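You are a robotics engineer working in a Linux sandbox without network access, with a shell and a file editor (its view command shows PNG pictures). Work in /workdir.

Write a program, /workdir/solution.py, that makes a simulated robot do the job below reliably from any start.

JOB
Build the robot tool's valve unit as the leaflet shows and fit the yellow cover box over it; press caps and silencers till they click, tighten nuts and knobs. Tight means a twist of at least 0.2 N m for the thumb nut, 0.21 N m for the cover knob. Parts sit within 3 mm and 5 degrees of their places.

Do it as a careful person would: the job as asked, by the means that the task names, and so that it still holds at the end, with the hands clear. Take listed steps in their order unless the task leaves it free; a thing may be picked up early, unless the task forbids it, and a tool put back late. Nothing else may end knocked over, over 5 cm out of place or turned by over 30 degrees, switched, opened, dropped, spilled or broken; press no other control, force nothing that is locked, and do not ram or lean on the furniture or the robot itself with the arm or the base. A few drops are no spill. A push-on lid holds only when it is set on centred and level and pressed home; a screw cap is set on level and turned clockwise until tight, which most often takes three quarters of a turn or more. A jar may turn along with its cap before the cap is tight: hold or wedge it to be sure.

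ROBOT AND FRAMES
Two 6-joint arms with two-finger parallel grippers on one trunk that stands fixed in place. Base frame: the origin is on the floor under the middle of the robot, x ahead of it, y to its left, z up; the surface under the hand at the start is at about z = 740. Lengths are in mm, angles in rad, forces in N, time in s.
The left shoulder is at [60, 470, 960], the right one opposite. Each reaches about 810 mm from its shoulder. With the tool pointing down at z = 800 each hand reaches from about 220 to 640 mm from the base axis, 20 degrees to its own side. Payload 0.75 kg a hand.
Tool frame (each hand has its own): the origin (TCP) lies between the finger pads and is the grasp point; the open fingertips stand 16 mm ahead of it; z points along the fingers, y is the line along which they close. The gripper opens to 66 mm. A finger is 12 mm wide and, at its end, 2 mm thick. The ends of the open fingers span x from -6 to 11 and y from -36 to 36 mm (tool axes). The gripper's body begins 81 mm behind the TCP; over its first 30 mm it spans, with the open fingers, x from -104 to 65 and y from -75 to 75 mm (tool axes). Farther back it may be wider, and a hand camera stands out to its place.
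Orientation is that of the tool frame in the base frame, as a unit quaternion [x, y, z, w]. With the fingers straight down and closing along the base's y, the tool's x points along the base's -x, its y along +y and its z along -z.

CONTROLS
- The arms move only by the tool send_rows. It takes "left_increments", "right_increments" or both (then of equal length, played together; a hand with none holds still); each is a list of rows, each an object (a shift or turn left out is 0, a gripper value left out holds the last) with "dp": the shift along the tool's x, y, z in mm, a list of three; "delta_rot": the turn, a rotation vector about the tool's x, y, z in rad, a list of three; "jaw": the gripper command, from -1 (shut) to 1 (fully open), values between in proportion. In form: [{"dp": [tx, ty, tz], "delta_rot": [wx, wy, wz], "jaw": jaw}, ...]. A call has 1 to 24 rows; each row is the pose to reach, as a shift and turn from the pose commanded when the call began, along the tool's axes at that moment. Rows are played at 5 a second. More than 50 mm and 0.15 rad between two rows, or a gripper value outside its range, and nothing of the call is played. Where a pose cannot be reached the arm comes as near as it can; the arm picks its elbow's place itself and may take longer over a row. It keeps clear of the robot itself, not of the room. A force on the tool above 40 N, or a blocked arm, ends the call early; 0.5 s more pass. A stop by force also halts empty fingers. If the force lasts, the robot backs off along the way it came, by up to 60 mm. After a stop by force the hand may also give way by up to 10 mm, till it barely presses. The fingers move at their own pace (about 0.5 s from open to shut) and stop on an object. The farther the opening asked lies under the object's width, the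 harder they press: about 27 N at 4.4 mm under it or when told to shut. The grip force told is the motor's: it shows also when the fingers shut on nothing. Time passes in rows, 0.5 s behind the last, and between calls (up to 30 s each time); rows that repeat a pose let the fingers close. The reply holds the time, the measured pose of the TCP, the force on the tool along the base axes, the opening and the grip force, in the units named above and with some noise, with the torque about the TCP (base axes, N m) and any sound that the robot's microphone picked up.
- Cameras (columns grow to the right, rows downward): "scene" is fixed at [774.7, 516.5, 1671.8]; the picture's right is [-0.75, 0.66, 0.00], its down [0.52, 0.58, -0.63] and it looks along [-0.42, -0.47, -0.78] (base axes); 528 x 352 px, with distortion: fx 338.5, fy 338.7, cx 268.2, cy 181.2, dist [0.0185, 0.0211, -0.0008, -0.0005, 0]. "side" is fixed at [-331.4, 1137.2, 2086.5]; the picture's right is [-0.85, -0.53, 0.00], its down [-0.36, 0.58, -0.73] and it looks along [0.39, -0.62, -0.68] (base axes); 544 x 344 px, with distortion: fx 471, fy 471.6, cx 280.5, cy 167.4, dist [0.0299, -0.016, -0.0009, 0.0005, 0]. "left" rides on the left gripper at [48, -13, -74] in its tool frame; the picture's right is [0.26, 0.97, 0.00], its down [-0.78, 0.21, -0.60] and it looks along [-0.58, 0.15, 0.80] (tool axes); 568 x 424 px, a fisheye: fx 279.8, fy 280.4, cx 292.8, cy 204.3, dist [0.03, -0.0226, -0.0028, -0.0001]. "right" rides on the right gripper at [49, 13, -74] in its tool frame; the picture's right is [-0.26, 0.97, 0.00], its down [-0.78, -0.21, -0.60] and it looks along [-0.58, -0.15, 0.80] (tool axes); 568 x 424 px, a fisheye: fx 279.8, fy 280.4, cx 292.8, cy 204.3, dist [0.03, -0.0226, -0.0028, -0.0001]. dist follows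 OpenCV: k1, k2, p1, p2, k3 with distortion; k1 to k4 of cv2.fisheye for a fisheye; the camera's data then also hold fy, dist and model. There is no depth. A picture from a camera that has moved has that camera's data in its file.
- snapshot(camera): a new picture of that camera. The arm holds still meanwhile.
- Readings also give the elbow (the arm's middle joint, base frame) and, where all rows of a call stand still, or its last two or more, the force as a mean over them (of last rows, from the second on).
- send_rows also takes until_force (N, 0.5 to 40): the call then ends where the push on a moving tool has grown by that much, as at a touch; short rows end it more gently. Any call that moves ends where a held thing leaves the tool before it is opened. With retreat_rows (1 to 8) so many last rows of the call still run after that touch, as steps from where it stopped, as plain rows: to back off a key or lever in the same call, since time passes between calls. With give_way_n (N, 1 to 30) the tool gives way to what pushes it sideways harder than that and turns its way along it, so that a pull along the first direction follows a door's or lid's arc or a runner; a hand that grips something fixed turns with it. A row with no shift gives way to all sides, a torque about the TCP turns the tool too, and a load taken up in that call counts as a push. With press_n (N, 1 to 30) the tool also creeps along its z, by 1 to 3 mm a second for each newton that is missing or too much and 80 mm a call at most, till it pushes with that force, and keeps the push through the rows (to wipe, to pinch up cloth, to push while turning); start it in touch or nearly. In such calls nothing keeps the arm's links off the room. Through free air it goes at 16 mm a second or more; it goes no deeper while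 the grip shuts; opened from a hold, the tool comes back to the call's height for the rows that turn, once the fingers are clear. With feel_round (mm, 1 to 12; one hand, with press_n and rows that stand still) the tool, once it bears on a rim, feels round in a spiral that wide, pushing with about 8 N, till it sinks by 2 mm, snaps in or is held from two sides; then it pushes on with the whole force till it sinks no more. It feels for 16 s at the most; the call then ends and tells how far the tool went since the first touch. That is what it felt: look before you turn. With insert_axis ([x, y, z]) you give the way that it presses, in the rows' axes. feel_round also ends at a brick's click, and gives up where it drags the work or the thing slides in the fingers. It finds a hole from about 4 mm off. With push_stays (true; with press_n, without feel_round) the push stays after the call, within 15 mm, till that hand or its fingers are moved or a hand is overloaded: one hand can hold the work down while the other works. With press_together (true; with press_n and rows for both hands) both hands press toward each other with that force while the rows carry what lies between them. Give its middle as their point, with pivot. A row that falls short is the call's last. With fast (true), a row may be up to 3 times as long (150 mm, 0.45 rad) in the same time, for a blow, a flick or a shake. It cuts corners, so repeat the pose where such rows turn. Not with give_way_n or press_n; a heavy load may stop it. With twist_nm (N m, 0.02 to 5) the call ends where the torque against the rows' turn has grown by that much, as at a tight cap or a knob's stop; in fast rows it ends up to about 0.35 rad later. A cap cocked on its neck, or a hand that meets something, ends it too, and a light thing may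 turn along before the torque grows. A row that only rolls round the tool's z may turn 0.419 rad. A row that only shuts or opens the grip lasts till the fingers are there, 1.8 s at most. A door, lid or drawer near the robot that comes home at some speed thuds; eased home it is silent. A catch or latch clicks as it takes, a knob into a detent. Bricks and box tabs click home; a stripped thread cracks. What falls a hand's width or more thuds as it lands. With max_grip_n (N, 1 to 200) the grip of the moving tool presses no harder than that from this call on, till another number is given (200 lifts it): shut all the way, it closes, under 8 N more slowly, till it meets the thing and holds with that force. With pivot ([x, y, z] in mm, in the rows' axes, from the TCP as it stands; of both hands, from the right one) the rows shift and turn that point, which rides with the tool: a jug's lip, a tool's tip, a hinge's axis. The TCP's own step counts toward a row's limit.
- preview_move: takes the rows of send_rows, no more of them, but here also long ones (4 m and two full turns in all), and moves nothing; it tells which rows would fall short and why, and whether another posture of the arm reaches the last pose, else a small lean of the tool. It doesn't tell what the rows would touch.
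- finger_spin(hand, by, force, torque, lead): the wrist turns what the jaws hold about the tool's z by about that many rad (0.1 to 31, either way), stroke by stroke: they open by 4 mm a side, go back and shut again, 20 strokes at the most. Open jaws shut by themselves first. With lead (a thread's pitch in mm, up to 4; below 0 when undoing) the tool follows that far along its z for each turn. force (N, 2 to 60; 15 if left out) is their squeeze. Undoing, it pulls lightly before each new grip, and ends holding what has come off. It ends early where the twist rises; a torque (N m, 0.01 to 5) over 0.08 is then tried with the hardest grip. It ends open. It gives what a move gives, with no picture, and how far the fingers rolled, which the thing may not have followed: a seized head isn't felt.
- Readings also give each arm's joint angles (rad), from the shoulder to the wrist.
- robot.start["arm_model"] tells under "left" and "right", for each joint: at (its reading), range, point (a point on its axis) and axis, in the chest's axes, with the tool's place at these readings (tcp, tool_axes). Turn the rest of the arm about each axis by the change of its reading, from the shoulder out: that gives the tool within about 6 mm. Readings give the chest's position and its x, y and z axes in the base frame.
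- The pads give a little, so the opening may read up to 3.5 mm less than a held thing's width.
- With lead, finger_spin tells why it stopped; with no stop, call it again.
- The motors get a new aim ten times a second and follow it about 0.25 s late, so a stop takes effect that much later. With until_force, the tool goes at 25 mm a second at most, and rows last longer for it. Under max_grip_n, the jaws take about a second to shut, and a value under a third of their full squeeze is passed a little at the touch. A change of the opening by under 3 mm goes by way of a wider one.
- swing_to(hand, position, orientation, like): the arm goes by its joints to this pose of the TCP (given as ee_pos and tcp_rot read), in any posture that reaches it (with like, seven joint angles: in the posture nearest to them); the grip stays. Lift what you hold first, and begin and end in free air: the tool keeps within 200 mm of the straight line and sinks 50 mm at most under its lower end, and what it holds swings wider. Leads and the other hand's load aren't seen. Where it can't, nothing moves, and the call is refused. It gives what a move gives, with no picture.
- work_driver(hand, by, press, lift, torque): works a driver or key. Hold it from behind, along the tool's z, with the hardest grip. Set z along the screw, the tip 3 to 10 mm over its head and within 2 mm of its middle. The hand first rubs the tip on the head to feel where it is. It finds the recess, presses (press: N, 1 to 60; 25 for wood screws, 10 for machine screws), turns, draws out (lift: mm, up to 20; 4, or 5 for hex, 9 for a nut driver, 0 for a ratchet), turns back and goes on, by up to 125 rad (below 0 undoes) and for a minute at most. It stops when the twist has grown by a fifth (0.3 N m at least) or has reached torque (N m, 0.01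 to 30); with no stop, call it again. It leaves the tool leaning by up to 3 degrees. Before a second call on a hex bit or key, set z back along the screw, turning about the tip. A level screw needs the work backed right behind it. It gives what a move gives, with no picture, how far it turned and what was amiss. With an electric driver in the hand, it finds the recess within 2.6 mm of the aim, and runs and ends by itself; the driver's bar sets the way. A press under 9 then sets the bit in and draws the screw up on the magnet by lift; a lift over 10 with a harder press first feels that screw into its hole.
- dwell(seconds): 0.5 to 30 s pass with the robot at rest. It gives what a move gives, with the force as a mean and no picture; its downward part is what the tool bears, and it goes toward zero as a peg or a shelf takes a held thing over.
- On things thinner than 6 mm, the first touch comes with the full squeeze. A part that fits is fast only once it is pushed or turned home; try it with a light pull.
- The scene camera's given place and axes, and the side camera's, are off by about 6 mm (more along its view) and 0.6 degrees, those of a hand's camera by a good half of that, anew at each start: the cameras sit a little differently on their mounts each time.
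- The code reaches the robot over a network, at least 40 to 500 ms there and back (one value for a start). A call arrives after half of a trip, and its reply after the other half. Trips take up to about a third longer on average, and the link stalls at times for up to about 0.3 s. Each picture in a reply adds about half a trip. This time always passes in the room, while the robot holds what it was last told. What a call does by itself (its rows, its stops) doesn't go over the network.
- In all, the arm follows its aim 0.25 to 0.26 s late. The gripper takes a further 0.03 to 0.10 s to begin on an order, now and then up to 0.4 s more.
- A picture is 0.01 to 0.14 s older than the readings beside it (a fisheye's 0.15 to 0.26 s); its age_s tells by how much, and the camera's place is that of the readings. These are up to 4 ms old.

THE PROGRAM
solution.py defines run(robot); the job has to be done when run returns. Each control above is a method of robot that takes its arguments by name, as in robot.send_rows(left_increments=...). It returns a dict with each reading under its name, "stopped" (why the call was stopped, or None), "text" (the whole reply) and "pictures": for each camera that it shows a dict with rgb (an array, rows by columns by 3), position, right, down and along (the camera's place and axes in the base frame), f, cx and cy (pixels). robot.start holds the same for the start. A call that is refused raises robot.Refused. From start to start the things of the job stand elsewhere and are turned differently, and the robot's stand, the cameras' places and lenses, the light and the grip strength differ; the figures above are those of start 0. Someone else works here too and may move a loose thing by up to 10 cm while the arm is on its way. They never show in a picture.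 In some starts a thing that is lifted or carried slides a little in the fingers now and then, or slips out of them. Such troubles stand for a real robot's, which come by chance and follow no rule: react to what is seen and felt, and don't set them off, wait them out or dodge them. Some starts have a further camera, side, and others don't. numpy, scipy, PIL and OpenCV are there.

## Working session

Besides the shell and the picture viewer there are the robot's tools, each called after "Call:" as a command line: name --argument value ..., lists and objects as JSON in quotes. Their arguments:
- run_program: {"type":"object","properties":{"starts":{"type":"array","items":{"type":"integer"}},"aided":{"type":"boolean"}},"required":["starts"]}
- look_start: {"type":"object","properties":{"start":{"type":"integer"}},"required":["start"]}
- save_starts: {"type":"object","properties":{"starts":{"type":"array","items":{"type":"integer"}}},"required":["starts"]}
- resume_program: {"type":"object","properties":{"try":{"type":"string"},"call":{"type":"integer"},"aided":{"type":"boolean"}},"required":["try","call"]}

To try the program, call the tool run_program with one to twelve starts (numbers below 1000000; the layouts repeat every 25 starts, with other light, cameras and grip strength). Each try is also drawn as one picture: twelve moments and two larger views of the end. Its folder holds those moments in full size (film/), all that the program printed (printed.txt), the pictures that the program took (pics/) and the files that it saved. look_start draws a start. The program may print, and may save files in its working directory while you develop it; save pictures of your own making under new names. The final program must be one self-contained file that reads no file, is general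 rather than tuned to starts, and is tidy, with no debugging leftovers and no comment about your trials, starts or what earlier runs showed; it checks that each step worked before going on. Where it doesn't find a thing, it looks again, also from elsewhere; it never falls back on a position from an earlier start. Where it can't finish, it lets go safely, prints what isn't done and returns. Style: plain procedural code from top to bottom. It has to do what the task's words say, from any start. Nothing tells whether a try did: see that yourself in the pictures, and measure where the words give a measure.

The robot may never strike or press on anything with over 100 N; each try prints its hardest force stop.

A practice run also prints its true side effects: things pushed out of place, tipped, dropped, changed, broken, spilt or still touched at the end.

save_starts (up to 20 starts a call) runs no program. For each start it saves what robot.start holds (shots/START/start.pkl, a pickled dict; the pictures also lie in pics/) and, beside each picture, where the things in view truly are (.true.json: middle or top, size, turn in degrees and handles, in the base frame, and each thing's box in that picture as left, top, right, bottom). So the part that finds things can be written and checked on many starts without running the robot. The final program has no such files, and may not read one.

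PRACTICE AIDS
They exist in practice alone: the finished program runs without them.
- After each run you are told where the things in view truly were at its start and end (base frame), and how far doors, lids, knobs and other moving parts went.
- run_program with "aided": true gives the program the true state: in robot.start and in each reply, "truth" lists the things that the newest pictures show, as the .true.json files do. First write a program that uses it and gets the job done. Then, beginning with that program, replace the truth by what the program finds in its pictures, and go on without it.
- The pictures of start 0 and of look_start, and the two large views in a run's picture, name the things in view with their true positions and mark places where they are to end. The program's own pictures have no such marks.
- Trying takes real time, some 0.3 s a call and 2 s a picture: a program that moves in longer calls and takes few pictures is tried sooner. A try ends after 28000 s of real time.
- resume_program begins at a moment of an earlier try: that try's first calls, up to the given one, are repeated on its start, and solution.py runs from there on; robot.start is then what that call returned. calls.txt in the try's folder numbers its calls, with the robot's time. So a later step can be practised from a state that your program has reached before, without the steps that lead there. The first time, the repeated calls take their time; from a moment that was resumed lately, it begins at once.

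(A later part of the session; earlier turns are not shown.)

```bash
cd /workdir && sed -n 320,380p tmp/final_after.py; sed -n 650,940p tmp/final_after.py
```

```text
    lying = [shifted(each, Z * (0.3 - carry(each, corners)[:, 2].min())) for each in fallen]
    return dict(name=name, model=model, turns=turns_round(alike),
                round=alike > 2, grips=holds, seats=[pose(seat) for seat in seats], entry=entry, fixing=fixing,
                approach=1.1 * entry + 22, weight=weight, thread=thread,
                rests=[pose(Z * raised)] * (raised > 0) + [np.eye(4)] + lying[:len(falls)], lying=lying,
                corners=corners, middle=(corners.min(0) + corners.max(0)) / 2,
                skin=skin(model, np.ptp(corners, axis=0).max() ** 0.7 / 3.6))


VALVE_TOP = DECK + 28
STEMS = [(STEM - 0.6, y) for y in (48, 16, -48)]
SILENCER = kind(
    "silencer",
    [lathe([(2.2, 0), (3.4, 2), (3.4, 10.5)], BRASS, sides=12), lathe([(8.85, 10.5), (8.85, 14.8)], BRASS),
     lathe([(7.7, 14.8), (6.9, 36), (5.9, 37)], ORANGE)], alike=24,
    holds=(grips([(0, 0, 24), (0, 0, 29)], 15, most=120) + overturned_grips(21, 15)
           + grips([(0, 0, 18.5)], 37, (0, 180), 3, 0, roll=90 * X, fits=False)),
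    seats=[(50.3, y, DECK - 10) for y in (32, -32)], entry=10, fixing="click", falls=[95 * Y], tumbles=[180 * Y])
VALVE = kind(
    "valve", valve_model(), alike=1,
    holds=(grips([(0, 0, 30), (-12, 0, 30), (12, 0, 30)], 22, (0, 180))
           + grips([(0, 0, 27), (0, 0, 31)], 54, (90, 270), 0.2, 120)
           + grips([(STEM, 0, 54)], 8.6, range(0, 360, 30), 2, fits=False)
           + overturned_grips(22, 54, (90, 270)) + overturned_grips(22, 22, (0, 180)) + flank_grips((-3, 0, 22), 27)),
    seats=[(-0.6, y, DECK - 8) for y in (48, 16, -48)], entry=8,
    falls=[turn * X for turn in (90, -90, 70, -70)], tumbles=[turn * Y for turn in (90, -90, 46, -46, -138)])
BLOCK = kind(
    "blanking block", block_model(GREEN), alike=2,
    holds=(grips([(0, 0, 30), (-12, 0, 30), (12, 0, 30)], 22) + grips([(0, 0, 27), (0, 0, 31)], 54, (90,), 0.2, 120)
           + overturned_grips(20, 54, (90,)) + overturned_grips(22, 22) + flank_grips((0, 0, 22), 27)),
    seats=[(-0.6, -16, DECK - 8)], entry=8, falls=[90 * X], tumbles=[90 * Y, 46 * Y, 180 * Y])
BAR = kind(
    "clamp bar",
    [box((-8.85, 8.85), (-85.6, 85.6), (0.8, 8), BLACK)] + [hole(3.55, (0, y, 8)) for y in (-76, 76)], alike=2,
    holds=grips([(0, y, 7) for y in (0, -16, 16)], 18, (90,), most=45),
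    seats=[(-16.6, 0, VALVE_TOP)], entry=92.4 - VALVE_TOP, raised=12)
NUT = kind(
    "thumb nut",
    [lathe([(12.3, 5), (12.1, 15)], BRASS, sides=24), lathe([(6, 0), (6, 5)], BRASS, edged=False),
     hole(3.2, (0, 0, 15)), hole(3.2, (0, 0, 0))], alike=24,
    holds=grips([(0, 0, 9), (0, 0, 11)], 26, pad=SCREW_PAD) + askew_grips(11, 26) + overturned_grips(6.5, 26),
    seats=[(-16.6, y, VALVE_TOP + 8) for y in (76, -76)], entry=92.4 - VALVE_TOP - 8,
    fixing="screw", thread=(6.1, 1.0), tumbles=[90 * Y, 45 * Y, 180 * Y])
COIL = kind(
    "coil",
    [lathe([(12.8, 0), (12.8, 24)], BLACK, sides=24), lathe([(12.9, 7.4), (12.9, 16)], MIRROR, sides=24),
     hole(4.65, (0, 0, 24)), hole(4.65, (0, 0, 0))], alike=24,
    holds=(grips([(0, 0, 15), (0, 0, 19)], 26, most=120)
           + grips([(0, 0, 12)], 24, (0, 180), 2, 0, roll=90 * X, fits=False)),
    seats=[(x, y, VALVE_TOP) for x, y in STEMS], entry=32, falls=[90 * Y])
CAP = kind(
    "cap", [lathe([(8.7, 0), (8.7, 10.5), (6.9, 12)], RED), hole(4.6, (0, 0, 0), BORE)], alike=24,
    holds=grips([(0, 0, 8), (0, 0, 10)], 18) + overturned_grips(3.5, 18),
    seats=[(x, y, VALVE_TOP + 24) for x, y in STEMS], entry=8, fixing="click", tumbles=[90 * Y, 180 * Y])
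COVER = kind("cover", cover_model(), alike=1, holds=handle_grips(), seats=[(11.7, 0, 12)], entry=116, weight=5)
KNOB = kind(
    "knob", knob_model(), alike=5,
    holds=grips([(0, 0, 10.5), (0, 0, 13)], 29, pad=SCREW_PAD) + askew_grips(14, 29) + overturned_grips(9, 29),
    seats=[(42.4, y, 120.5) for y in (95, -95)], entry=7.3,
    fixing="screw", thread=(7.6, 1.25), tumbles=[90 * Y, 44 * Y, 180 * Y])
STEPS = (SILENCER, VALVE, BLOCK, BAR, NUT, COIL, CAP, COVER, KNOB)

HANDS, SIDE = ("left", "right"), dict(left=1, right=-1)
SHOULDER = dict(left=np.array([60.0, 470, 960]), right=np.array([60.0, -470, 960]))
UPPER_ARM, FOREARM, HAND_LENGTH = np.array([60.0, 0, 300]), 300.0, 199.7
JOINT_LOW = np.array([-2.6, -1.2, 0.36, -1.5, 0.12, -2.95])
JOINT_HIGH = np.array([2.6, 1.2217, 3.0, 1.5, 2.17, 2.95])
LONGEST_LEVER, STRAIGHT_ELBOW = 640.0, 0.22

# What an arm's readings may be off by: six joints, the camera's shift and turn, the shoulder's shift and lean.
ERROR_SPREAD = np.array([1.0 * DEG] * 3 + [2.5 * DEG] * 3 + [2.0, 2.0, 3.0]
                        + [0.35 * DEG] * 3 + [4.5, 2.5, 1.2] + [0.3 * DEG] * 2)


def other_hand(hand):
    return HANDS[hand == "left"]


def tool_at(hand, joints):
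    """The tool's pose as the robot reads it at these joint angles."""
    upper = about(2, joints[..., 0]) @ about(1, joints[..., 1])
    fore = upper @ about(1, joints[..., 2])
    frames = np.zeros(joints.shape[:-1] + (4, 4))
    frames[..., :3, :3] = fore @ about(2, joints[..., 3]) @ about(1, joints[..., 4]) @ about(2, joints[..., 5])
    frames[..., :3, 3] = SHOULDER[hand] + upper @ UPPER_ARM + FOREARM * fore[..., 2] + HAND_LENGTH * frames[..., :3, 2]
    frames[..., 3, 3] = 1
    return frames


def joints_at(hand, frames):
    """The joint angles for tool poses as read; too far away, the elbow comes out straight."""
    wrist = frames[..., :3, 3] - HAND_LENGTH * frames[..., :3, 2] - SHOULDER[hand]
    upper, crook = length(UPPER_ARM), np.arctan2(UPPER_ARM[0], UPPER_ARM[2])
    bend = np.arccos(np.clip(((wrist ** 2).sum(-1) - upper ** 2 - FOREARM ** 2) / (2 * upper * FOREARM), -1, 1))
    swing = np.arctan2(wrist[..., 1], wrist[..., 0])
    lean = (np.arctan2(np.hypot(wrist[..., 0], wrist[..., 1]), wrist[..., 2])
            - np.arctan2(FOREARM * np.sin(bend), upper + FOREARM * np.cos(bend)))
    rest = np.swapaxes(about(2, swing) @ about(1, lean + bend), -1, -2) @ frames[..., :3, :3]
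    return np.stack([swing, lean - crook, bend + crook, np.arctan2(rest[..., 1, 2], rest[..., 0, 2]),
                     np.arccos(np.clip(rest[..., 2, 2], -1, 1)), np.arctan2(rest[..., 2, 1], -rest[..., 2, 0])], -1)


def stand_of(arm):
    shoulder, errors = SHOULDER[arm["hand"]], arm["errors"]
    return pose(shoulder + errors[12:15], (errors[15], errors[16], 0)) @ pose(-shoulder)


def mount_of(arm):
    return arm["mount"] @ pose(arm["errors"][6:9], arm["errors"][9:12])


def tool_of(arm, joints=None):
    """Where the tool truly is, now or at these joint readings."""
    return stand_of(arm) @ tool_at(arm["hand"], (arm["joints"] if joints is None else joints) + arm["errors"][:6])


def joints_for(arm, frames):
    """The joint readings at which the tool truly has these poses."""
    return joints_at(arm["hand"], inverse(stand_of(arm)) @ np.asarray(frames)) - arm["errors"][:6]


def load_of(arm):
    return arm["held"]["kind"]["weight"] if arm["held"] else 0


def slack(arm, frames):
    """By how many rad tool poses keep off the nearest joint limit; below zero they are out of reach.

    A load needs a well bent elbow, else the joints' friction reads as a force that stops the arm,
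    and it must stay near enough to the shoulder to be lifted.
    """
    joints = joints_for(arm, frames)
    straightest = JOINT_LOW[2] - min(arm["errors"][2], 0) + 0.12 * load_of(arm)
    free = np.minimum(np.minimum(joints - JOINT_LOW, JOINT_HIGH - joints).min(-1), joints[..., 2] - straightest)
    lever = np.linalg.norm(np.asarray(frames)[..., :2, 3] - SHOULDER[arm["hand"]][:2], axis=-1)
    return np.minimum(free, (LONGEST_LEVER - lever) / 500) if load_of(arm) else free


def sighting(found, view, centre, floor):
    """What a fit says of the camera's pose, with its weight; centre is where the fit's leeway was set."""
    blur = np.diag(np.repeat(floor, 3) ** 2)
    return dict(joints=view["joints"], seen=inverse(view["pose"]) @ found["pose"] @ centre, centre=centre,
                weight=np.linalg.cholesky(np.linalg.inv(found["doubt"] + blur)))


def misfits(arm, place):
    """For each of an arm's sightings, how badly it agrees with the arm's errors and this place of the fixture."""
    mount = mount_of(arm)
    rows = [gaps(inverse(sight["centre"]) @ mount @ sight["seen"]) @ sight["weight"] for sight in arm["finger_sights"]]
    if arm["sights"]:
        joints, seen, weight = (np.array([sight[key] for sight in arm["sights"]])
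                                for key in ("joints", "seen", "weight"))
        fixture = pose((place[0], place[1], TABLE_Z), Z * place[2]) @ arm["sights"][0]["centre"]
        rows += list(np.einsum("ni,nij->nj", gaps(inverse(fixture) @ tool_of(arm, joints) @ mount @ seen), weight))
    return np.reshape(rows, (-1, 6))


def calibrate(job):
    """Finds both arms' errors and the fixture's place from all sightings."""
    size = len(ERROR_SPREAD)
    spread = np.concatenate([ERROR_SPREAD, ERROR_SPREAD, (40, 40, 0.12 * DEG)])
    expected = np.concatenate([np.zeros(2 * size), job["fixture_guess"][:2], [0]])
    values = np.r_[job["left"]["errors"], job["right"]["errors"], job["fixture"][:2, 3], turn_of(job["fixture"])[2]]
    for tolerance in (1e3, 20, 5, 5):
        normal, pull = np.diag(spread ** -2.0), (values - expected) / spread ** 2
        for first, hand in zip((0, size), HANDS):
            own = np.r_[first:first + size, 2 * size:2 * size + 3]
            tried = np.array([misfits(dict(job[hand], errors=each[:size]), each[size:])
                              for each in np.vstack([values[own], values[own] + np.diag(spread[own] / 1000)])])
            weight = np.repeat(1 / (1 + (tried[0] ** 2).sum(1) / tolerance ** 2), 6)
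            slope = (tried[1:] - tried[0]).reshape(size + 3, -1) * 1000 / spread[own, None]
            normal[np.ix_(own, own)] += (slope * weight) @ slope.T
            pull[own] += slope @ (weight * tried[0].ravel())
        values = values - np.linalg.solve(normal, pull)
    job["left"]["errors"], job["right"]["errors"] = values[:size], values[size:2 * size]
    job["fixture"] = pose((values[-3], values[-2], TABLE_Z), Z * values[-1])


# ------------------------------------------------------------------ moving

OPEN = 66.0
STIFFNESS = np.array([250e3, 250e3, 250e3, 80e3, 80e3, 80e3])  # N mm per rad
OWN_WEIGHT = np.array([0, 10, 6, 1.6, 1.6, 0])  # N at the tool that would bend each joint as the arm's own weight does


class Slipped(Exception):
    """The part has left the fingers."""


def read_pose(reply, hand):
    return pose(reply[hand + "_ee_pos"], Rotation.from_quat(reply[hand + "_tcp_rot"]).as_matrix())


def camera_pose(picture):
    axes = np.array([picture["right"], picture["down"], picture["along"]]).T
    return pose(picture["position"], Rotation.from_matrix(axes).as_matrix())


def new_arm(start, hand):
    read = read_pose(start, hand)
    return dict(hand=hand, joints=joints_at(hand, read), command=joints_at(hand, read), unsure=1.0,
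                errors=np.zeros(len(ERROR_SPREAD)), mount=inverse(read) @ camera_pose(start["pictures"][hand]),
                sights=[], finger_sights=[], opening=OPEN, width=OPEN, held=None, table=None, parked=False)


def joint_play(joints):
    """How far the command has to lead each joint before its friction yields."""
    load = 0.55 * np.sin(joints[1] + 0.2) + 0.45 * np.sin(joints[1] + joints[2])
    return np.array([2.6, 3.5 + 11.5 * max(load, 0.2), 8.0, 3.3, 3.6, 3.2]) / 1000


def joint_give(arm, joints, push):
    """How far the command has to lead each joint for the tool to carry its load and push down with a force."""
    levers = (tool_at(arm["hand"], joints) - tool_at(arm["hand"], joints + 1e-4 * np.eye(6)))[:, 2, 3] / 1e-4
    return (push - OWN_WEIGHT - load_of(arm)) * levers / STIFFNESS


def note_readings(job, reply):
    for hand in HANDS:
        job[hand].update(joints=joints_at(hand, read_pose(reply, hand)), width=reply[hand + "_width"])
    for sound in re.findall("snap|pop", reply["text"].partition("heard:")[2]):
        job["clicked"] = sound == "snap"


def bend_elbow(job, arm):
    """Frees an elbow that has gone through straight, where rows cannot draw the hand in: up, to the front, and in."""
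    for posture in ((arm["joints"][0], 0.8, STRAIGHT_ELBOW), (0, 0.8, STRAIGHT_ELBOW), (0, 0.4, 1.0)):
        command = np.r_[posture, arm["joints"][3:]]
        goal = tool_at(arm["hand"], command)
        with contextlib.suppress(job["robot"].Refused):
            reply = job["robot"].swing_to(hand=arm["hand"], position=goal[:3, 3].tolist(),
                                          orientation=Rotation.from_matrix(goal[:3, :3]).as_quat().tolist(),
                                          like=np.insert(command, 2, 0).tolist())
            arm.update(command=command, unsure=1.0)
            note_readings(job, reply)


def send(job, arm, steps, **options):
    """Plays rows with one hand and notes where the arms have got to."""
    rows = [dict(dp=step[:3, 3].tolist(), delta_rot=turn_of(step).tolist(), jaw=2 * arm["opening"] / OPEN - 1)
            for step in steps]
    reply = job["robot"].send_rows(**{arm["hand"] + "_increments": rows}, **options)
    note_readings(job, reply)
    reply["short"] = bool(reply["stopped"]) or "out of reach" in reply["text"]
    if reply["short"]:
        arm.update(command=arm["joints"] + (0 if reply["stopped"] else joint_give(arm, arm["joints"], 0)),
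                   unsure=0.5 if "torque grew" in reply["text"] else 5.0)
    if reply[arm["hand"] + "_joint angles"][3] < STRAIGHT_ELBOW:
        reply["short"] = True
        bend_elbow(job, arm)
    if arm["held"] and arm["opening"] == 0 and arm["width"] < arm["held"]["width"] - 4.5:
        raise Slipped
    return reply


def set_fingers(job, arm, opening):
    arm["opening"] = opening
    send(job, arm, [np.eye(4)])


def rows_between(hand, start, aim, most_turn):
    """Joint angles from a start on to an aim, in steps that one row each can take."""
    for count in itertools.count(1):
        joints = np.linspace(start, aim, count + 1)
        frames = tool_at(hand, joints)
        steps = gaps(np.linalg.inv(frames[:-1]) @ frames[1:]).reshape(-1, 2, 3)
        if (np.linalg.norm(steps, axis=2) < (45, most_turn)).all() and abs(aim - start).max() < 0.7 * count:
            return list(joints[1:])


def play(job, arm, path, opening=None, push=None, **options):
    """Sends the tool along true poses, leading each joint by its play so that it keeps to them.

    push: with how many N it bears down, at all poses or at each. Without it the tool is taken to end in
    free air, and where the joints come to rest there tells how far the command has drifted.
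    """
    hand, start = arm["hand"], arm["joints"]
    goals = np.clip(np.unwrap(np.vstack([start, joints_for(arm, path)]), axis=0)[1:], JOINT_LOW - 0.03, JOINT_HIGH)
    arm["opening"] = arm["opening"] if opening is None else opening
    last, side, commands = start + joint_give(arm, start, 0), np.zeros(6), [arm["command"]]
    for joints, force in zip(goals, np.broadcast_to(0 if push is None else push, len(path))):
        bent = joints + joint_give(arm, joints, force)
        side, last = np.clip(side + (bent - last) / 0.001, -1, 1), bent
        aim = bent + side * joint_play(joints)
        commands += rows_between(hand, commands[-1], aim, 0.38 if options.get("fast") else 0.135)
    text = ""
    for first in range(0, len(commands) - 1, 24):
        some = np.array(commands[first:first + 25])
        arm["command"] = some[-1]
        reply = send(job, arm, inverse(tool_at(hand, some[0])) @ tool_at(hand, some[1:]), **options)
        text += reply["text"]
        if reply["short"]:
            return dict(reply, text=text)
    arm["unsure"] += 0.03 + (length(goals[-1] - start) / 0.6) ** 2
    if push is None:
        arm["unsure"] /= 1 + arm["unsure"]
        drift = np.clip(goals[-1] - arm["joints"], -0.06, 0.06) * (abs(side) > 0.9)
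        arm["command"] = arm["command"] - arm["unsure"] * drift
    return dict(reply, text=text)


def between(arm, start, goal, pace=32.0):
    """Poses on the way to a goal, with all joints turning evenly."""
    ends = joints_for(arm, [start, goal])
    fine = tool_of(arm, np.linspace(*ends, 21))
    steps = gaps(np.linalg.inv(fine[:-1]) @ fine[1:]).reshape(-1, 2, 3)
    count = int(20 * (np.linalg.norm(steps, axis=2) / (pace, 0.11)).max()) + 1
    return list(tool_of(arm, np.linspace(*ends, count + 1)[1:]))


def straight(start, goal, pace):
    """Poses on the straight line to a goal nearby."""
    shift, turn = goal[:3, 3] - start[:3, 3], turn_of(goal @ inverse(start))
    count = int(max(length(shift) / pace, length(turn) / 0.08)) + 1
    return [shifted(turned(start, share * turn, start[:3, 3]), share * shift)
            for share in np.arange(1, count + 1) / count]


def within_reach(arm, frame, margin=0.04):
    """The pose drawn in or pushed out as far as it takes to be reached; the elbow keeps the widest margin."""
    out = unit((frame[:3, 3] - SHOULDER[arm["hand"]]) * (1, 1, 0))
    shifts = sorted(range(-200, 120, 4), key=abs)
    frames = np.array([shifted(frame, out * shift) for shift in shifts])
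    free = np.minimum(slack(arm, frames), (joints_for(arm, frames)[:, 2] - JOINT_LOW[2]) / 5)
    return frames[np.argmax(np.minimum(free, margin))]


def table_span(job):
    return np.maximum(job["fixture"][:2, 3] + TABLE_SPAN, (185, -np.inf))


def look(job, arm):
    """A new picture of a hand's camera, placed by the calibration."""
    picture = job["robot"].snapshot(camera=arm["hand"])["pictures"][arm["hand"]]
    arm["joints"] = joints_at(arm["hand"], camera_pose(picture) @ inverse(arm["mount"]))
    view = make_view(picture, tool_of(arm) @ mount_of(arm), table_span(job), arm["table"])
    view.update(joints=arm["joints"], hand=arm["hand"], width=arm["width"],
                other_joints=job[other_hand(arm["hand"])]["joints"])
    arm["table"] = view["table"]
    return view


def own_fingers(job, view):
    return fingers(round(view["width"])), view["pose"] @ inverse(mount_of(job[view["hand"]]))


# ------------------------------------------------------------------ keeping clear of things

MAP_LOW, MAP_SHAPE = np.array([40.0, -790]), (900, 1580)
MARGINS = (0, 1, 2, 4, 7, 12, 18)
PARKED = dict(left=tool_pose((290, 500, 1010)), right=tool_pose((290, -500, 1010)))
```

```bash
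cd /workdir && cat > tmp/cmp.py <<'EOF'
import ast,difflib,importlib.util,numpy as np
def load(p):
    s=importlib.util.spec_from_file_location('m',p); m=importlib.util.module_from_spec(s); s.loader.exec_module(m); return m
A,B=load('tmp/final_before.py'),load('tmp/final_after.py')
def same(a,b,path):
    if isinstance(a,dict):
        if set(a)!=set(b): print('keys',path,set(a)^set(b))
        for k in a:
            if k in b: same(a[k],b[k],path+[k])
    elif isinstance(a,(list,tuple)) :
        if len(a)!=len(b): print('len',path,len(a),len(b)); return
        for i,(x,y) in enumerate(zip(a,b)): same(x,y,path+[i])
    elif isinstance(a,(np.ndarray,float,int,np.number)):
        if np.shape(a)!=np.shape(b) or not np.allclose(a,b,atol=1e-7): print('val',path)
    elif isinstance(a,(str,type(None),set)):
        if a!=b: print('val',path,a,b)
for n in dir(A):
    if n.isupper():
        if not hasattr(B,n): print('missing',n)
        else: same(getattr(A,n),getattr(B,n),[n])
print('new',[n for n in dir(B) if not hasattr(A,n)], 'gone',[n for n in dir(A) if not hasattr(B,n)])
def fs(p):
    t=ast.parse(open(p).read()); d={}
    for n in t.body:
        if isinstance(n,ast.FunctionDef):
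            if isinstance(n.body[0],ast.Expr) and isinstance(n.body[0].value,ast.Constant): n.body=n.body[1:]
            d[n.name]=ast.unparse(n).split('\n')
    return d
a,b=fs('tmp/final_before.py'),fs('tmp/final_after.py')
for n in b:
    if n in a and a[n]!=b[n]:
        print('==',n)
        for l in difflib.unified_diff(a[n],b[n],lineterm='',n=0):
            if l[0] in '+-' and l[:3] not in('+++','---'): print(l[:260])
EOF
python tmp/cmp.py
```

```text
new ['CALIBRATION', 'among', 'carry_all', 'flank_grips'] gone ['wrap']
== skin
-            bare &= (probes @ other['planes'][:, :3].T + other['planes'][:, 3]).max(1) > 0.4 * (other['mark'] and (not piece['mark']))
+            outside = (probes @ other['planes'][:, :3].T + other['planes'][:, 3]).max(1)
+            bare &= outside > 0.4 * (other['mark'] and (not piece['mark']))
== valve_model
-    return block_model(METAL) + [box((-26.5, -20.9), (y - 0.04, y + 0.04), (12.6, 31.8), BLACK, mark=True) for y in (-10.65, 10.65)] + [box((-26.54, -26.46), (-10.65, 10.65), (12.6, 31.8), BLACK, mark=True), hole(4, (-26.8, 0, 22), BLUE, Y * np.pi / 2), lathe
+    flanks = [box((-26.5, -20.9), (y - 0.04, y + 0.04), (12.6, 31.8), BLACK, mark=True) for y in (-10.65, 10.65)]
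+    end = box((-26.54, -26.46), (-10.65, 10.65), (12.6, 31.8), BLACK, mark=True)
+    stem = lathe([(4.3, 35.5), (4.3, 66.7), (2.9, 68.1)], METAL, (STEM, 0, 0), sides=16)
+    return block_model(METAL) + flanks + [end, hole(4, (-26.8, 0, 22), BLUE, Y * np.pi / 2), stem]
== askew_grips
-    return [grip for higher, pad, rolls in ((0, PAD, (-22, -12, 12, 22)), (1, FINGERTIP, (-22, -12, 0, 12, 22))) for roll in rolls for grip in grips([(0, 0, height + higher)], width, cost=1 + 2 * higher, most=50, pad=pad, roll=roll * X, fits=False)]
+    found = []
+    for higher, cost, pad, rolls in ((0, 1, PAD, (-22, -12, 12, 22)), (1, 3, FINGERTIP, (-22, -12, 0, 12, 22))):
+        for roll in rolls:
+            found += grips([(0, 0, height + higher)], width, cost=cost, most=50, pad=pad, roll=roll * X, fits=False)
+    return found
== kind
-    lying = [shifted(fallen, Z * (0.3 - carry(fallen, corners)[:, 2].min())) for fallen in (pose(turn=turn * DEG) for turn in (*falls, *tumbles))]
+    fallen = [pose(turn=turn * DEG) for turn in (*falls, *tumbles)]
+    lying = [shifted(each, Z * (0.3 - carry(each, corners)[:, 2].min())) for each in fallen]
== colour_table
-        density[:, paint] += weight / np.prod(spread) * (1 + (((COLOUR_GRID - middle) / spread) ** 2).sum(1) / 5) ** (-4) / 14
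+        off = (((COLOUR_GRID - middle) / spread) ** 2).sum(1)
+        density[:, paint] += weight / np.prod(spread) * (1 + off / 5) ** (-4) / 14
== colour_features
-    return np.stack([np.log(mean + 0.05)] + [np.arcsinh(20 * (tint - green) / (mean + 0.3)) for tint in (red, blue)], -1)
+    tints = [np.arcsinh(20 * (tint - green) / (mean + 0.3)) for tint in (red, blue)]
+    return np.stack([np.log(mean + 0.05)] + tints, -1)
== cells_at
-    return view['cell'][tuple((np.clip(pixels[..., 1 - k] + 0.5, 0, view['cell'].shape[k] - 1).astype(int) for k in (0, 1)))]
+    rows, columns = (np.clip(pixels[..., 1 - k] + 0.5, 0, view['cell'].shape[k] - 1).astype(int) for k in (0, 1))
+    return view['cell'][rows, columns]
== fit
-            points = edges['points'] @ frames[:, :3, :3].transpose(0, 2, 1) + frames[:, None, :3, 3]
-            miss = ((project(view, points) - target) * edges['normals']).sum(-1)
+            miss = ((project(view, carry_all(frames, edges['points'])) - target) * edges['normals']).sum(-1)
== calibrate
-    values = np.concatenate([job['left']['errors'], job['right']['errors'], job['fixture'][:2, 3], turn_of(job['fixture'])[2:]])
+    values = np.r_[job['left']['errors'], job['right']['errors'], job['fixture'][:2, 3], turn_of(job['fixture'])[2]]
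== bend_elbow
-            reply = job['robot'].swing_to(hand=arm['hand'], position=goal[:3, 3].tolist(), like=np.insert(command, 2, 0).tolist(), orientation=Rotation.from_matrix(goal[:3, :3]).as_quat().tolist())
+            reply = job['robot'].swing_to(hand=arm['hand'], position=goal[:3, 3].tolist(), orientation=Rotation.from_matrix(goal[:3, :3]).as_quat().tolist(), like=np.insert(command, 2, 0).tolist())
== play
-        commands += rows_between(hand, commands[-1], bent + side * joint_play(joints), 0.38 if options.get('fast') else 0.135)
+        aim = bent + side * joint_play(joints)
+        commands += rows_between(hand, commands[-1], aim, 0.38 if options.get('fast') else 0.135)
-        arm['command'] = arm['command'] - arm['unsure'] * np.clip(goals[-1] - arm['joints'], -0.06, 0.06) * (abs(side) > 0.9)
+        drift = np.clip(goals[-1] - arm['joints'], -0.06, 0.06) * (abs(side) > 0.9)
+        arm['command'] = arm['command'] - arm['unsure'] * drift
== scene_of
-    return scene + [(part['kind']['model'], part['pose']) for part in job['parts'] if not any((part is one for one in without))]
+    return scene + [(part['kind']['model'], part['pose']) for part in job['parts'] if not among(part, without)]
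== hand_room
-        found.append(room(heights, np.concatenate([hand] + [np.float32(forearm[some] + step[:, None]) for step in around], 2)))
+        limb = [np.float32(forearm[some] + step[:, None]) for step in around]
+        found.append(room(heights, np.concatenate([hand] + limb, 2)))
== route
-        opening, load = (arm['width'], carry(held['in_hand'], np.concatenate([held['kind']['skin']['points'], held['kind']['corners']])))
+        opening = arm['width']
+        load = carry(held['in_hand'], np.concatenate([held['kind']['skin']['points'], held['kind']['corners']]))
== whole_arm
-    return [(UPPER_LIMB, pose(shoulder, upper)), (LOWER_LIMB, pose(shoulder + upper @ UPPER_ARM, upper @ about(1, joints[2]))), (WHOLE_HAND, tool_of(arm, joints))]
+    elbow = pose(shoulder + upper @ UPPER_ARM, upper @ about(1, joints[2]))
+    return [(UPPER_LIMB, pose(shoulder, upper)), (LOWER_LIMB, elbow), (WHOLE_HAND, tool_of(arm, joints))]
== grip_costs
-    allowed = [[grip['fits'] or not fitting] for grip in kind['grips']] & (free > 0.03 * fitting) & (askew < 0.7) & (lean < 68 * DEG)
+    suited = np.array([[grip['fits'] or not fitting] for grip in kind['grips']])
+    allowed = suited & (free > 0.03 * fitting) & (askew < 0.7) & (lean < 68 * DEG)
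+    stretch = np.maximum(0.9 + 0.07 * kind['weight'] - joints[..., 2], 0)
-    costs += 3 * askew + 8 * np.maximum(0.15 - free, 0) + 4 * (free < 0.03) + (3 + kind['weight']) * np.maximum(0.9 + 0.07 * kind['weight'] - joints[..., 2], 0)
+    costs += 3 * askew + 8 * np.maximum(0.15 - free, 0) + 4 * (free < 0.03) + (3 + kind['weight']) * stretch
== plan_move
-        kind = dict(kind, grips=kind['grips'] + [dict(tool=inverse(part['in_hand']), width=part['width'], cost=0.0, fits=True)])
+        present = dict(tool=inverse(part['in_hand']), width=part['width'], cost=0.0, fits=True)
+        kind = dict(kind, grips=kind['grips'] + [present])
-    if aside or (regrips and (taking + carrying_costs(kind, source, ends)).min() > taking.min() + ends[0]['cost'].min() + REGRIP_COST + 1):
+    direct = (taking + carrying_costs(kind, source, ends)).min()
+    if aside or (regrips and direct > taking.min() + ends[0]['cost'].min() + REGRIP_COST + 1):
-        steps = np.array([(end['cost'] + own + carrying_costs(kind, end, ends)).min((1, 2)) for end in ends]) + REGRIP_COST
+        steps = np.array([(end['cost'] + own + carrying_costs(kind, end, ends)).min((1, 2)) for end in ends])
+        steps += REGRIP_COST
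-    return dict(cost=total.min(), arm=job[HANDS[hand]], part=part, grip=inverse(held), width=kind['grips'][grip]['width'], origin=part['pose'], final=end == 0, opening=source['opening'][hand, grip], seat=ends[end]['tool'][hand, grip] @ held, release=ends[end]
+    return dict(cost=total.min(), arm=job[HANDS[hand]], part=part, origin=part['pose'], final=end == 0, grip=inverse(held), width=kind['grips'][grip]['width'], opening=source['opening'][hand, grip], seat=ends[end]['tool'][hand, grip] @ held, release=ends[end]
== best_move
+    place = carry(job['fixture'] @ seat, kind['middle'])
-    parts = [part for part in parts if length((middle_of(part) - carry(job['fixture'] @ seat, kind['middle']))[:2]) < 20] or parts
+    parts = [part for part in parts if length((middle_of(part) - place)[:2]) < 20] or parts
== taking_cost
-    kind = part['kind']
-    return (grips_at(job, height_map(scene), kind, part['pose'])['cost'] + [grip['cost'] for grip in kind['grips']]).min()
+    own = [grip['cost'] for grip in part['kind']['grips']]
+    return (grips_at(job, height_map(scene), part['kind'], part['pose'])['cost'] + own).min()
== clearing_move
-        move = best_move(dict(job, parts=[part for part in job['parts'] if part['kind'] is not KNOB]), kind, kind['seats'][0])
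+        staying = [part for part in job['parts'] if not among(part, later)]
+        move = best_move(dict(job, parts=staying), kind, kind['seats'][0])
-        if (length((part['pose'] - job['fixture'])[:2, 3]) < 270 or halts) and (not any((part is each for each in cleared))):
+        if (length((part['pose'] - job['fixture'])[:2, 3]) < 270 or halts) and (not among(part, cleared)):
-            if barred or room(height_map(halts), carry(part['pose'], part['kind']['corners'] + 30 * Z).T[None])[0] < MARGINS[-1]:
+            above = carry(part['pose'], part['kind']['corners'] + 30 * Z)
+            if barred or room(height_map(halts), above.T[None])[0] < MARGINS[-1]:
== calibration_tour
-    for yaw, tilt, distance in ((0, -8, 370), (20, 0, 320), (90, -5, 290), (100, 20, 300), (20, 30, 320), (-60, 15, 290)):
+    for yaw, tilt, distance in CALIBRATION:
== sample
-    return (cells, ODDS[cells, view['paint'][coarse]], (square < (view['depth'][coarse] + 3) ** 2) * view['focal'][0] ** 2 / square)
+    shown = square < (view['depth'][coarse] + 3) ** 2
+    return (cells, ODDS[cells, view['paint'][coarse]], shown * view['focal'][0] ** 2 / square)
== evidence
-        cells, expected, scale = sample(view, surface['points'][front] @ frames[:, :3, :3].transpose(0, 2, 1) + frames[:, None, :3, 3])
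+        cells, expected, scale = sample(view, carry_all(frames, surface['points'][front]))
== laid
-    points = surface['points'] @ frames[:, :3, :3].transpose(0, 2, 1) + frames[:, None, :3, 3]
-    return frames - np.multiply.outer((points[..., 2] - ground_under(ground, points)).min(1), np.outer((0, 0, 1, 0), (0, 0, 0, 1)))
+    points, lowered = (carry_all(frames, surface['points']), frames.copy())
+    lowered[:, 2, 3] -= (points[..., 2] - ground_under(ground, points)).min(1)
+    return lowered
== likely_poses
-    points = np.dstack([grid, middle[2] + (np.full(grid.shape[:2], TABLE_Z) if ground is None else ground_under(ground, grid))])
+    floor = np.full(grid.shape[:2], TABLE_Z) if ground is None else ground_under(ground, grid)
+    points = np.dstack([grid, middle[2] + floor])
== polished
-    fits = [fit(view, part['kind']['model'], frame, [own_fingers(job, view)] + scene_of(job), prior, (7, 3.5, 2)) for view in views]
+    fits = [fit(view, part['kind']['model'], frame, [own_fingers(job, view)] + scene_of(job), prior) for view in views]
-            weights, pull = (weights + weight, pull + weight @ gaps(inverse(prior['frame']) @ found['pose'] @ inverse(frame) @ prior['frame']))
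+            weights += weight
+            pull += weight @ gaps(inverse(prior['frame']) @ found['pose'] @ inverse(frame) @ prior['frame'])
-    return dict(part, pose=shifted(turned(frame, change[3:], prior['frame'][:3, 3]), change[:3]), fits=fits, share=np.average([found['share'] for found in fits], weights=[found['edge_count'] + 0.1 for found in fits]))
+    finer = shifted(turned(frame, change[3:], prior['frame'][:3, 3]), change[:3])
+    share = np.average([found['share'] for found in fits], weights=[found['edge_count'] + 0.1 for found in fits])
+    return dict(part, pose=finer, fits=fits, share=share)
== find_fittings
-    fits = [fit(view, ROBOT_BASE[:1], np.eye(4), [own_fingers(job, view)], leeway(np.eye(4), (8, 0.01, 0.01), 0.0001), (14, 7, 3, 2)) for view in views if view['pose'][0, 3] < 290]
-    job['others'] = [(ROBOT_BASE, pose(X * np.median([each['pose'][0, 3] for each in fits if each['share'] > 0.6 and each['count'] > 30] or [0])))]
+    prior = leeway(np.eye(4), (8, 0.01, 0.01), 0.0001)
+    fits = [fit(view, ROBOT_BASE[:1], np.eye(4), [own_fingers(job, view)], prior, (14, 7, 3, 2)) for view in views if view['pose'][0, 3] < 290]
+    shifts = [each['pose'][0, 3] for each in fits if each['share'] > 0.6 and each['count'] > 30]
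+    job['others'] = [(ROBOT_BASE, pose(X * np.median(shifts or [0])))]
-        found = climb(views, upward(skin(model, spacing), np.eye(4)), job['fixture'] @ pose(offset), (24, 12, 6, 3, 1.5))
+        top = upward(skin(model, spacing), np.eye(4))
+        found = climb(views, top, job['fixture'] @ pose(offset), (24, 12, 6, 3, 1.5))
== sight_part
-    found = max((fit_part(job, view, part, prior, reach, start) for start in starts for reach in (6, 24)), key=lambda each: each['share'])
+    fits = [fit_part(job, view, part, prior, reach, start) for start in starts for reach in (6, 24)]
+    found = max(fits, key=lambda each: each['share'])
== sits_right
-    if found['share'] > 0.45 and length(sure[:3]) < 2.5 and (length(sure[3:5] if part['kind']['round'] else sure[3:]) < 4 * DEG):
+    askew = length(sure[3:5] if part['kind']['round'] else sure[3:])
+    if found['share'] > 0.45 and length(sure[:3]) < 2.5 and (askew < 4 * DEG):
== rub_in
-    path = [shifted(turned(centre, Z * 0.4 * DEG * radius * np.sin(1.5 * k), seat[:3, 3]), radius * np.array([np.cos(0.6 * k), np.sin(0.6 * k), 0])) for k, radius in enumerate(np.linspace(*radii, 21))]
+    path = []
+    for k, radius in enumerate(np.linspace(*radii, 21)):
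+        wiggled = turned(centre, Z * 0.4 * DEG * radius * np.sin(1.5 * k), seat[:3, 3])
+        path.append(shifted(wiggled, radius * (X * np.cos(0.6 * k) + Y * np.sin(0.6 * k))))
== put
-    if not np.isfinite(move['cost']) or not travel(job, arm, shifted(goal, Z * (kind['approach'] if move['final'] else 26))):
+    above = shifted(goal, Z * (kind['approach'] if move['final'] else 26))
+    if not np.isfinite(move['cost']) or not travel(job, arm, above):
== put_back
-        play(job, arm, straight(tool_of(arm), shifted(tool_of(arm), Z * (taken - tool_of(arm))[2, 3]), 5), until_force=12)
+        below = shifted(tool_of(arm), Z * (taken - tool_of(arm))[2, 3])
+        play(job, arm, straight(tool_of(arm), below, 5), until_force=12)
== make_move
-    if not any((each is part for each in job['parts'])):
+    if not among(part, job['parts']):
== do_step
-    return kind['fixing'] != 'screw' or all((part['tight'] or tighten(job, part) or tighten(job, part) for part in fitted(job, kind)))
+    screws = fitted(job, kind) if kind['fixing'] == 'screw' else []
+    return all((part['tight'] or any((tighten(job, part) for _ in range(2))) for part in screws))
== run
-    job = dict(robot=robot, fixture_guess=guess, fixture=fixture, parts=[], clicked=False, others=[(ROBOT_BASE, np.eye(4)), (UNEXPLORED, fixture)], **{hand: new_arm(robot.start, hand) for hand in HANDS})
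-    left = list(STEPS)
+    job = dict(robot=robot, fixture_guess=guess, fixture=fixture, parts=[], clicked=False, others=[(ROBOT_BASE, np.eye(4)), (UNEXPLORED, fixture)], left=new_arm(robot.start, 'left'), right=new_arm(robot.start, 'right'))
+    to_do = list(STEPS)
-            while left and do_step(job, left[0]):
-                left.pop(0)
+            while to_do and do_step(job, to_do[0]):
+                to_do.pop(0)
-    print('Not done: ' + ', '.join((kind['name'] for kind in left)) if left else 'The valve unit is built and covered.')
+    if to_do:
+        print('Not done:', ', '.join((kind['name'] for kind in to_do)))
+    else:
+        print('The valve unit is built and covered.')
```

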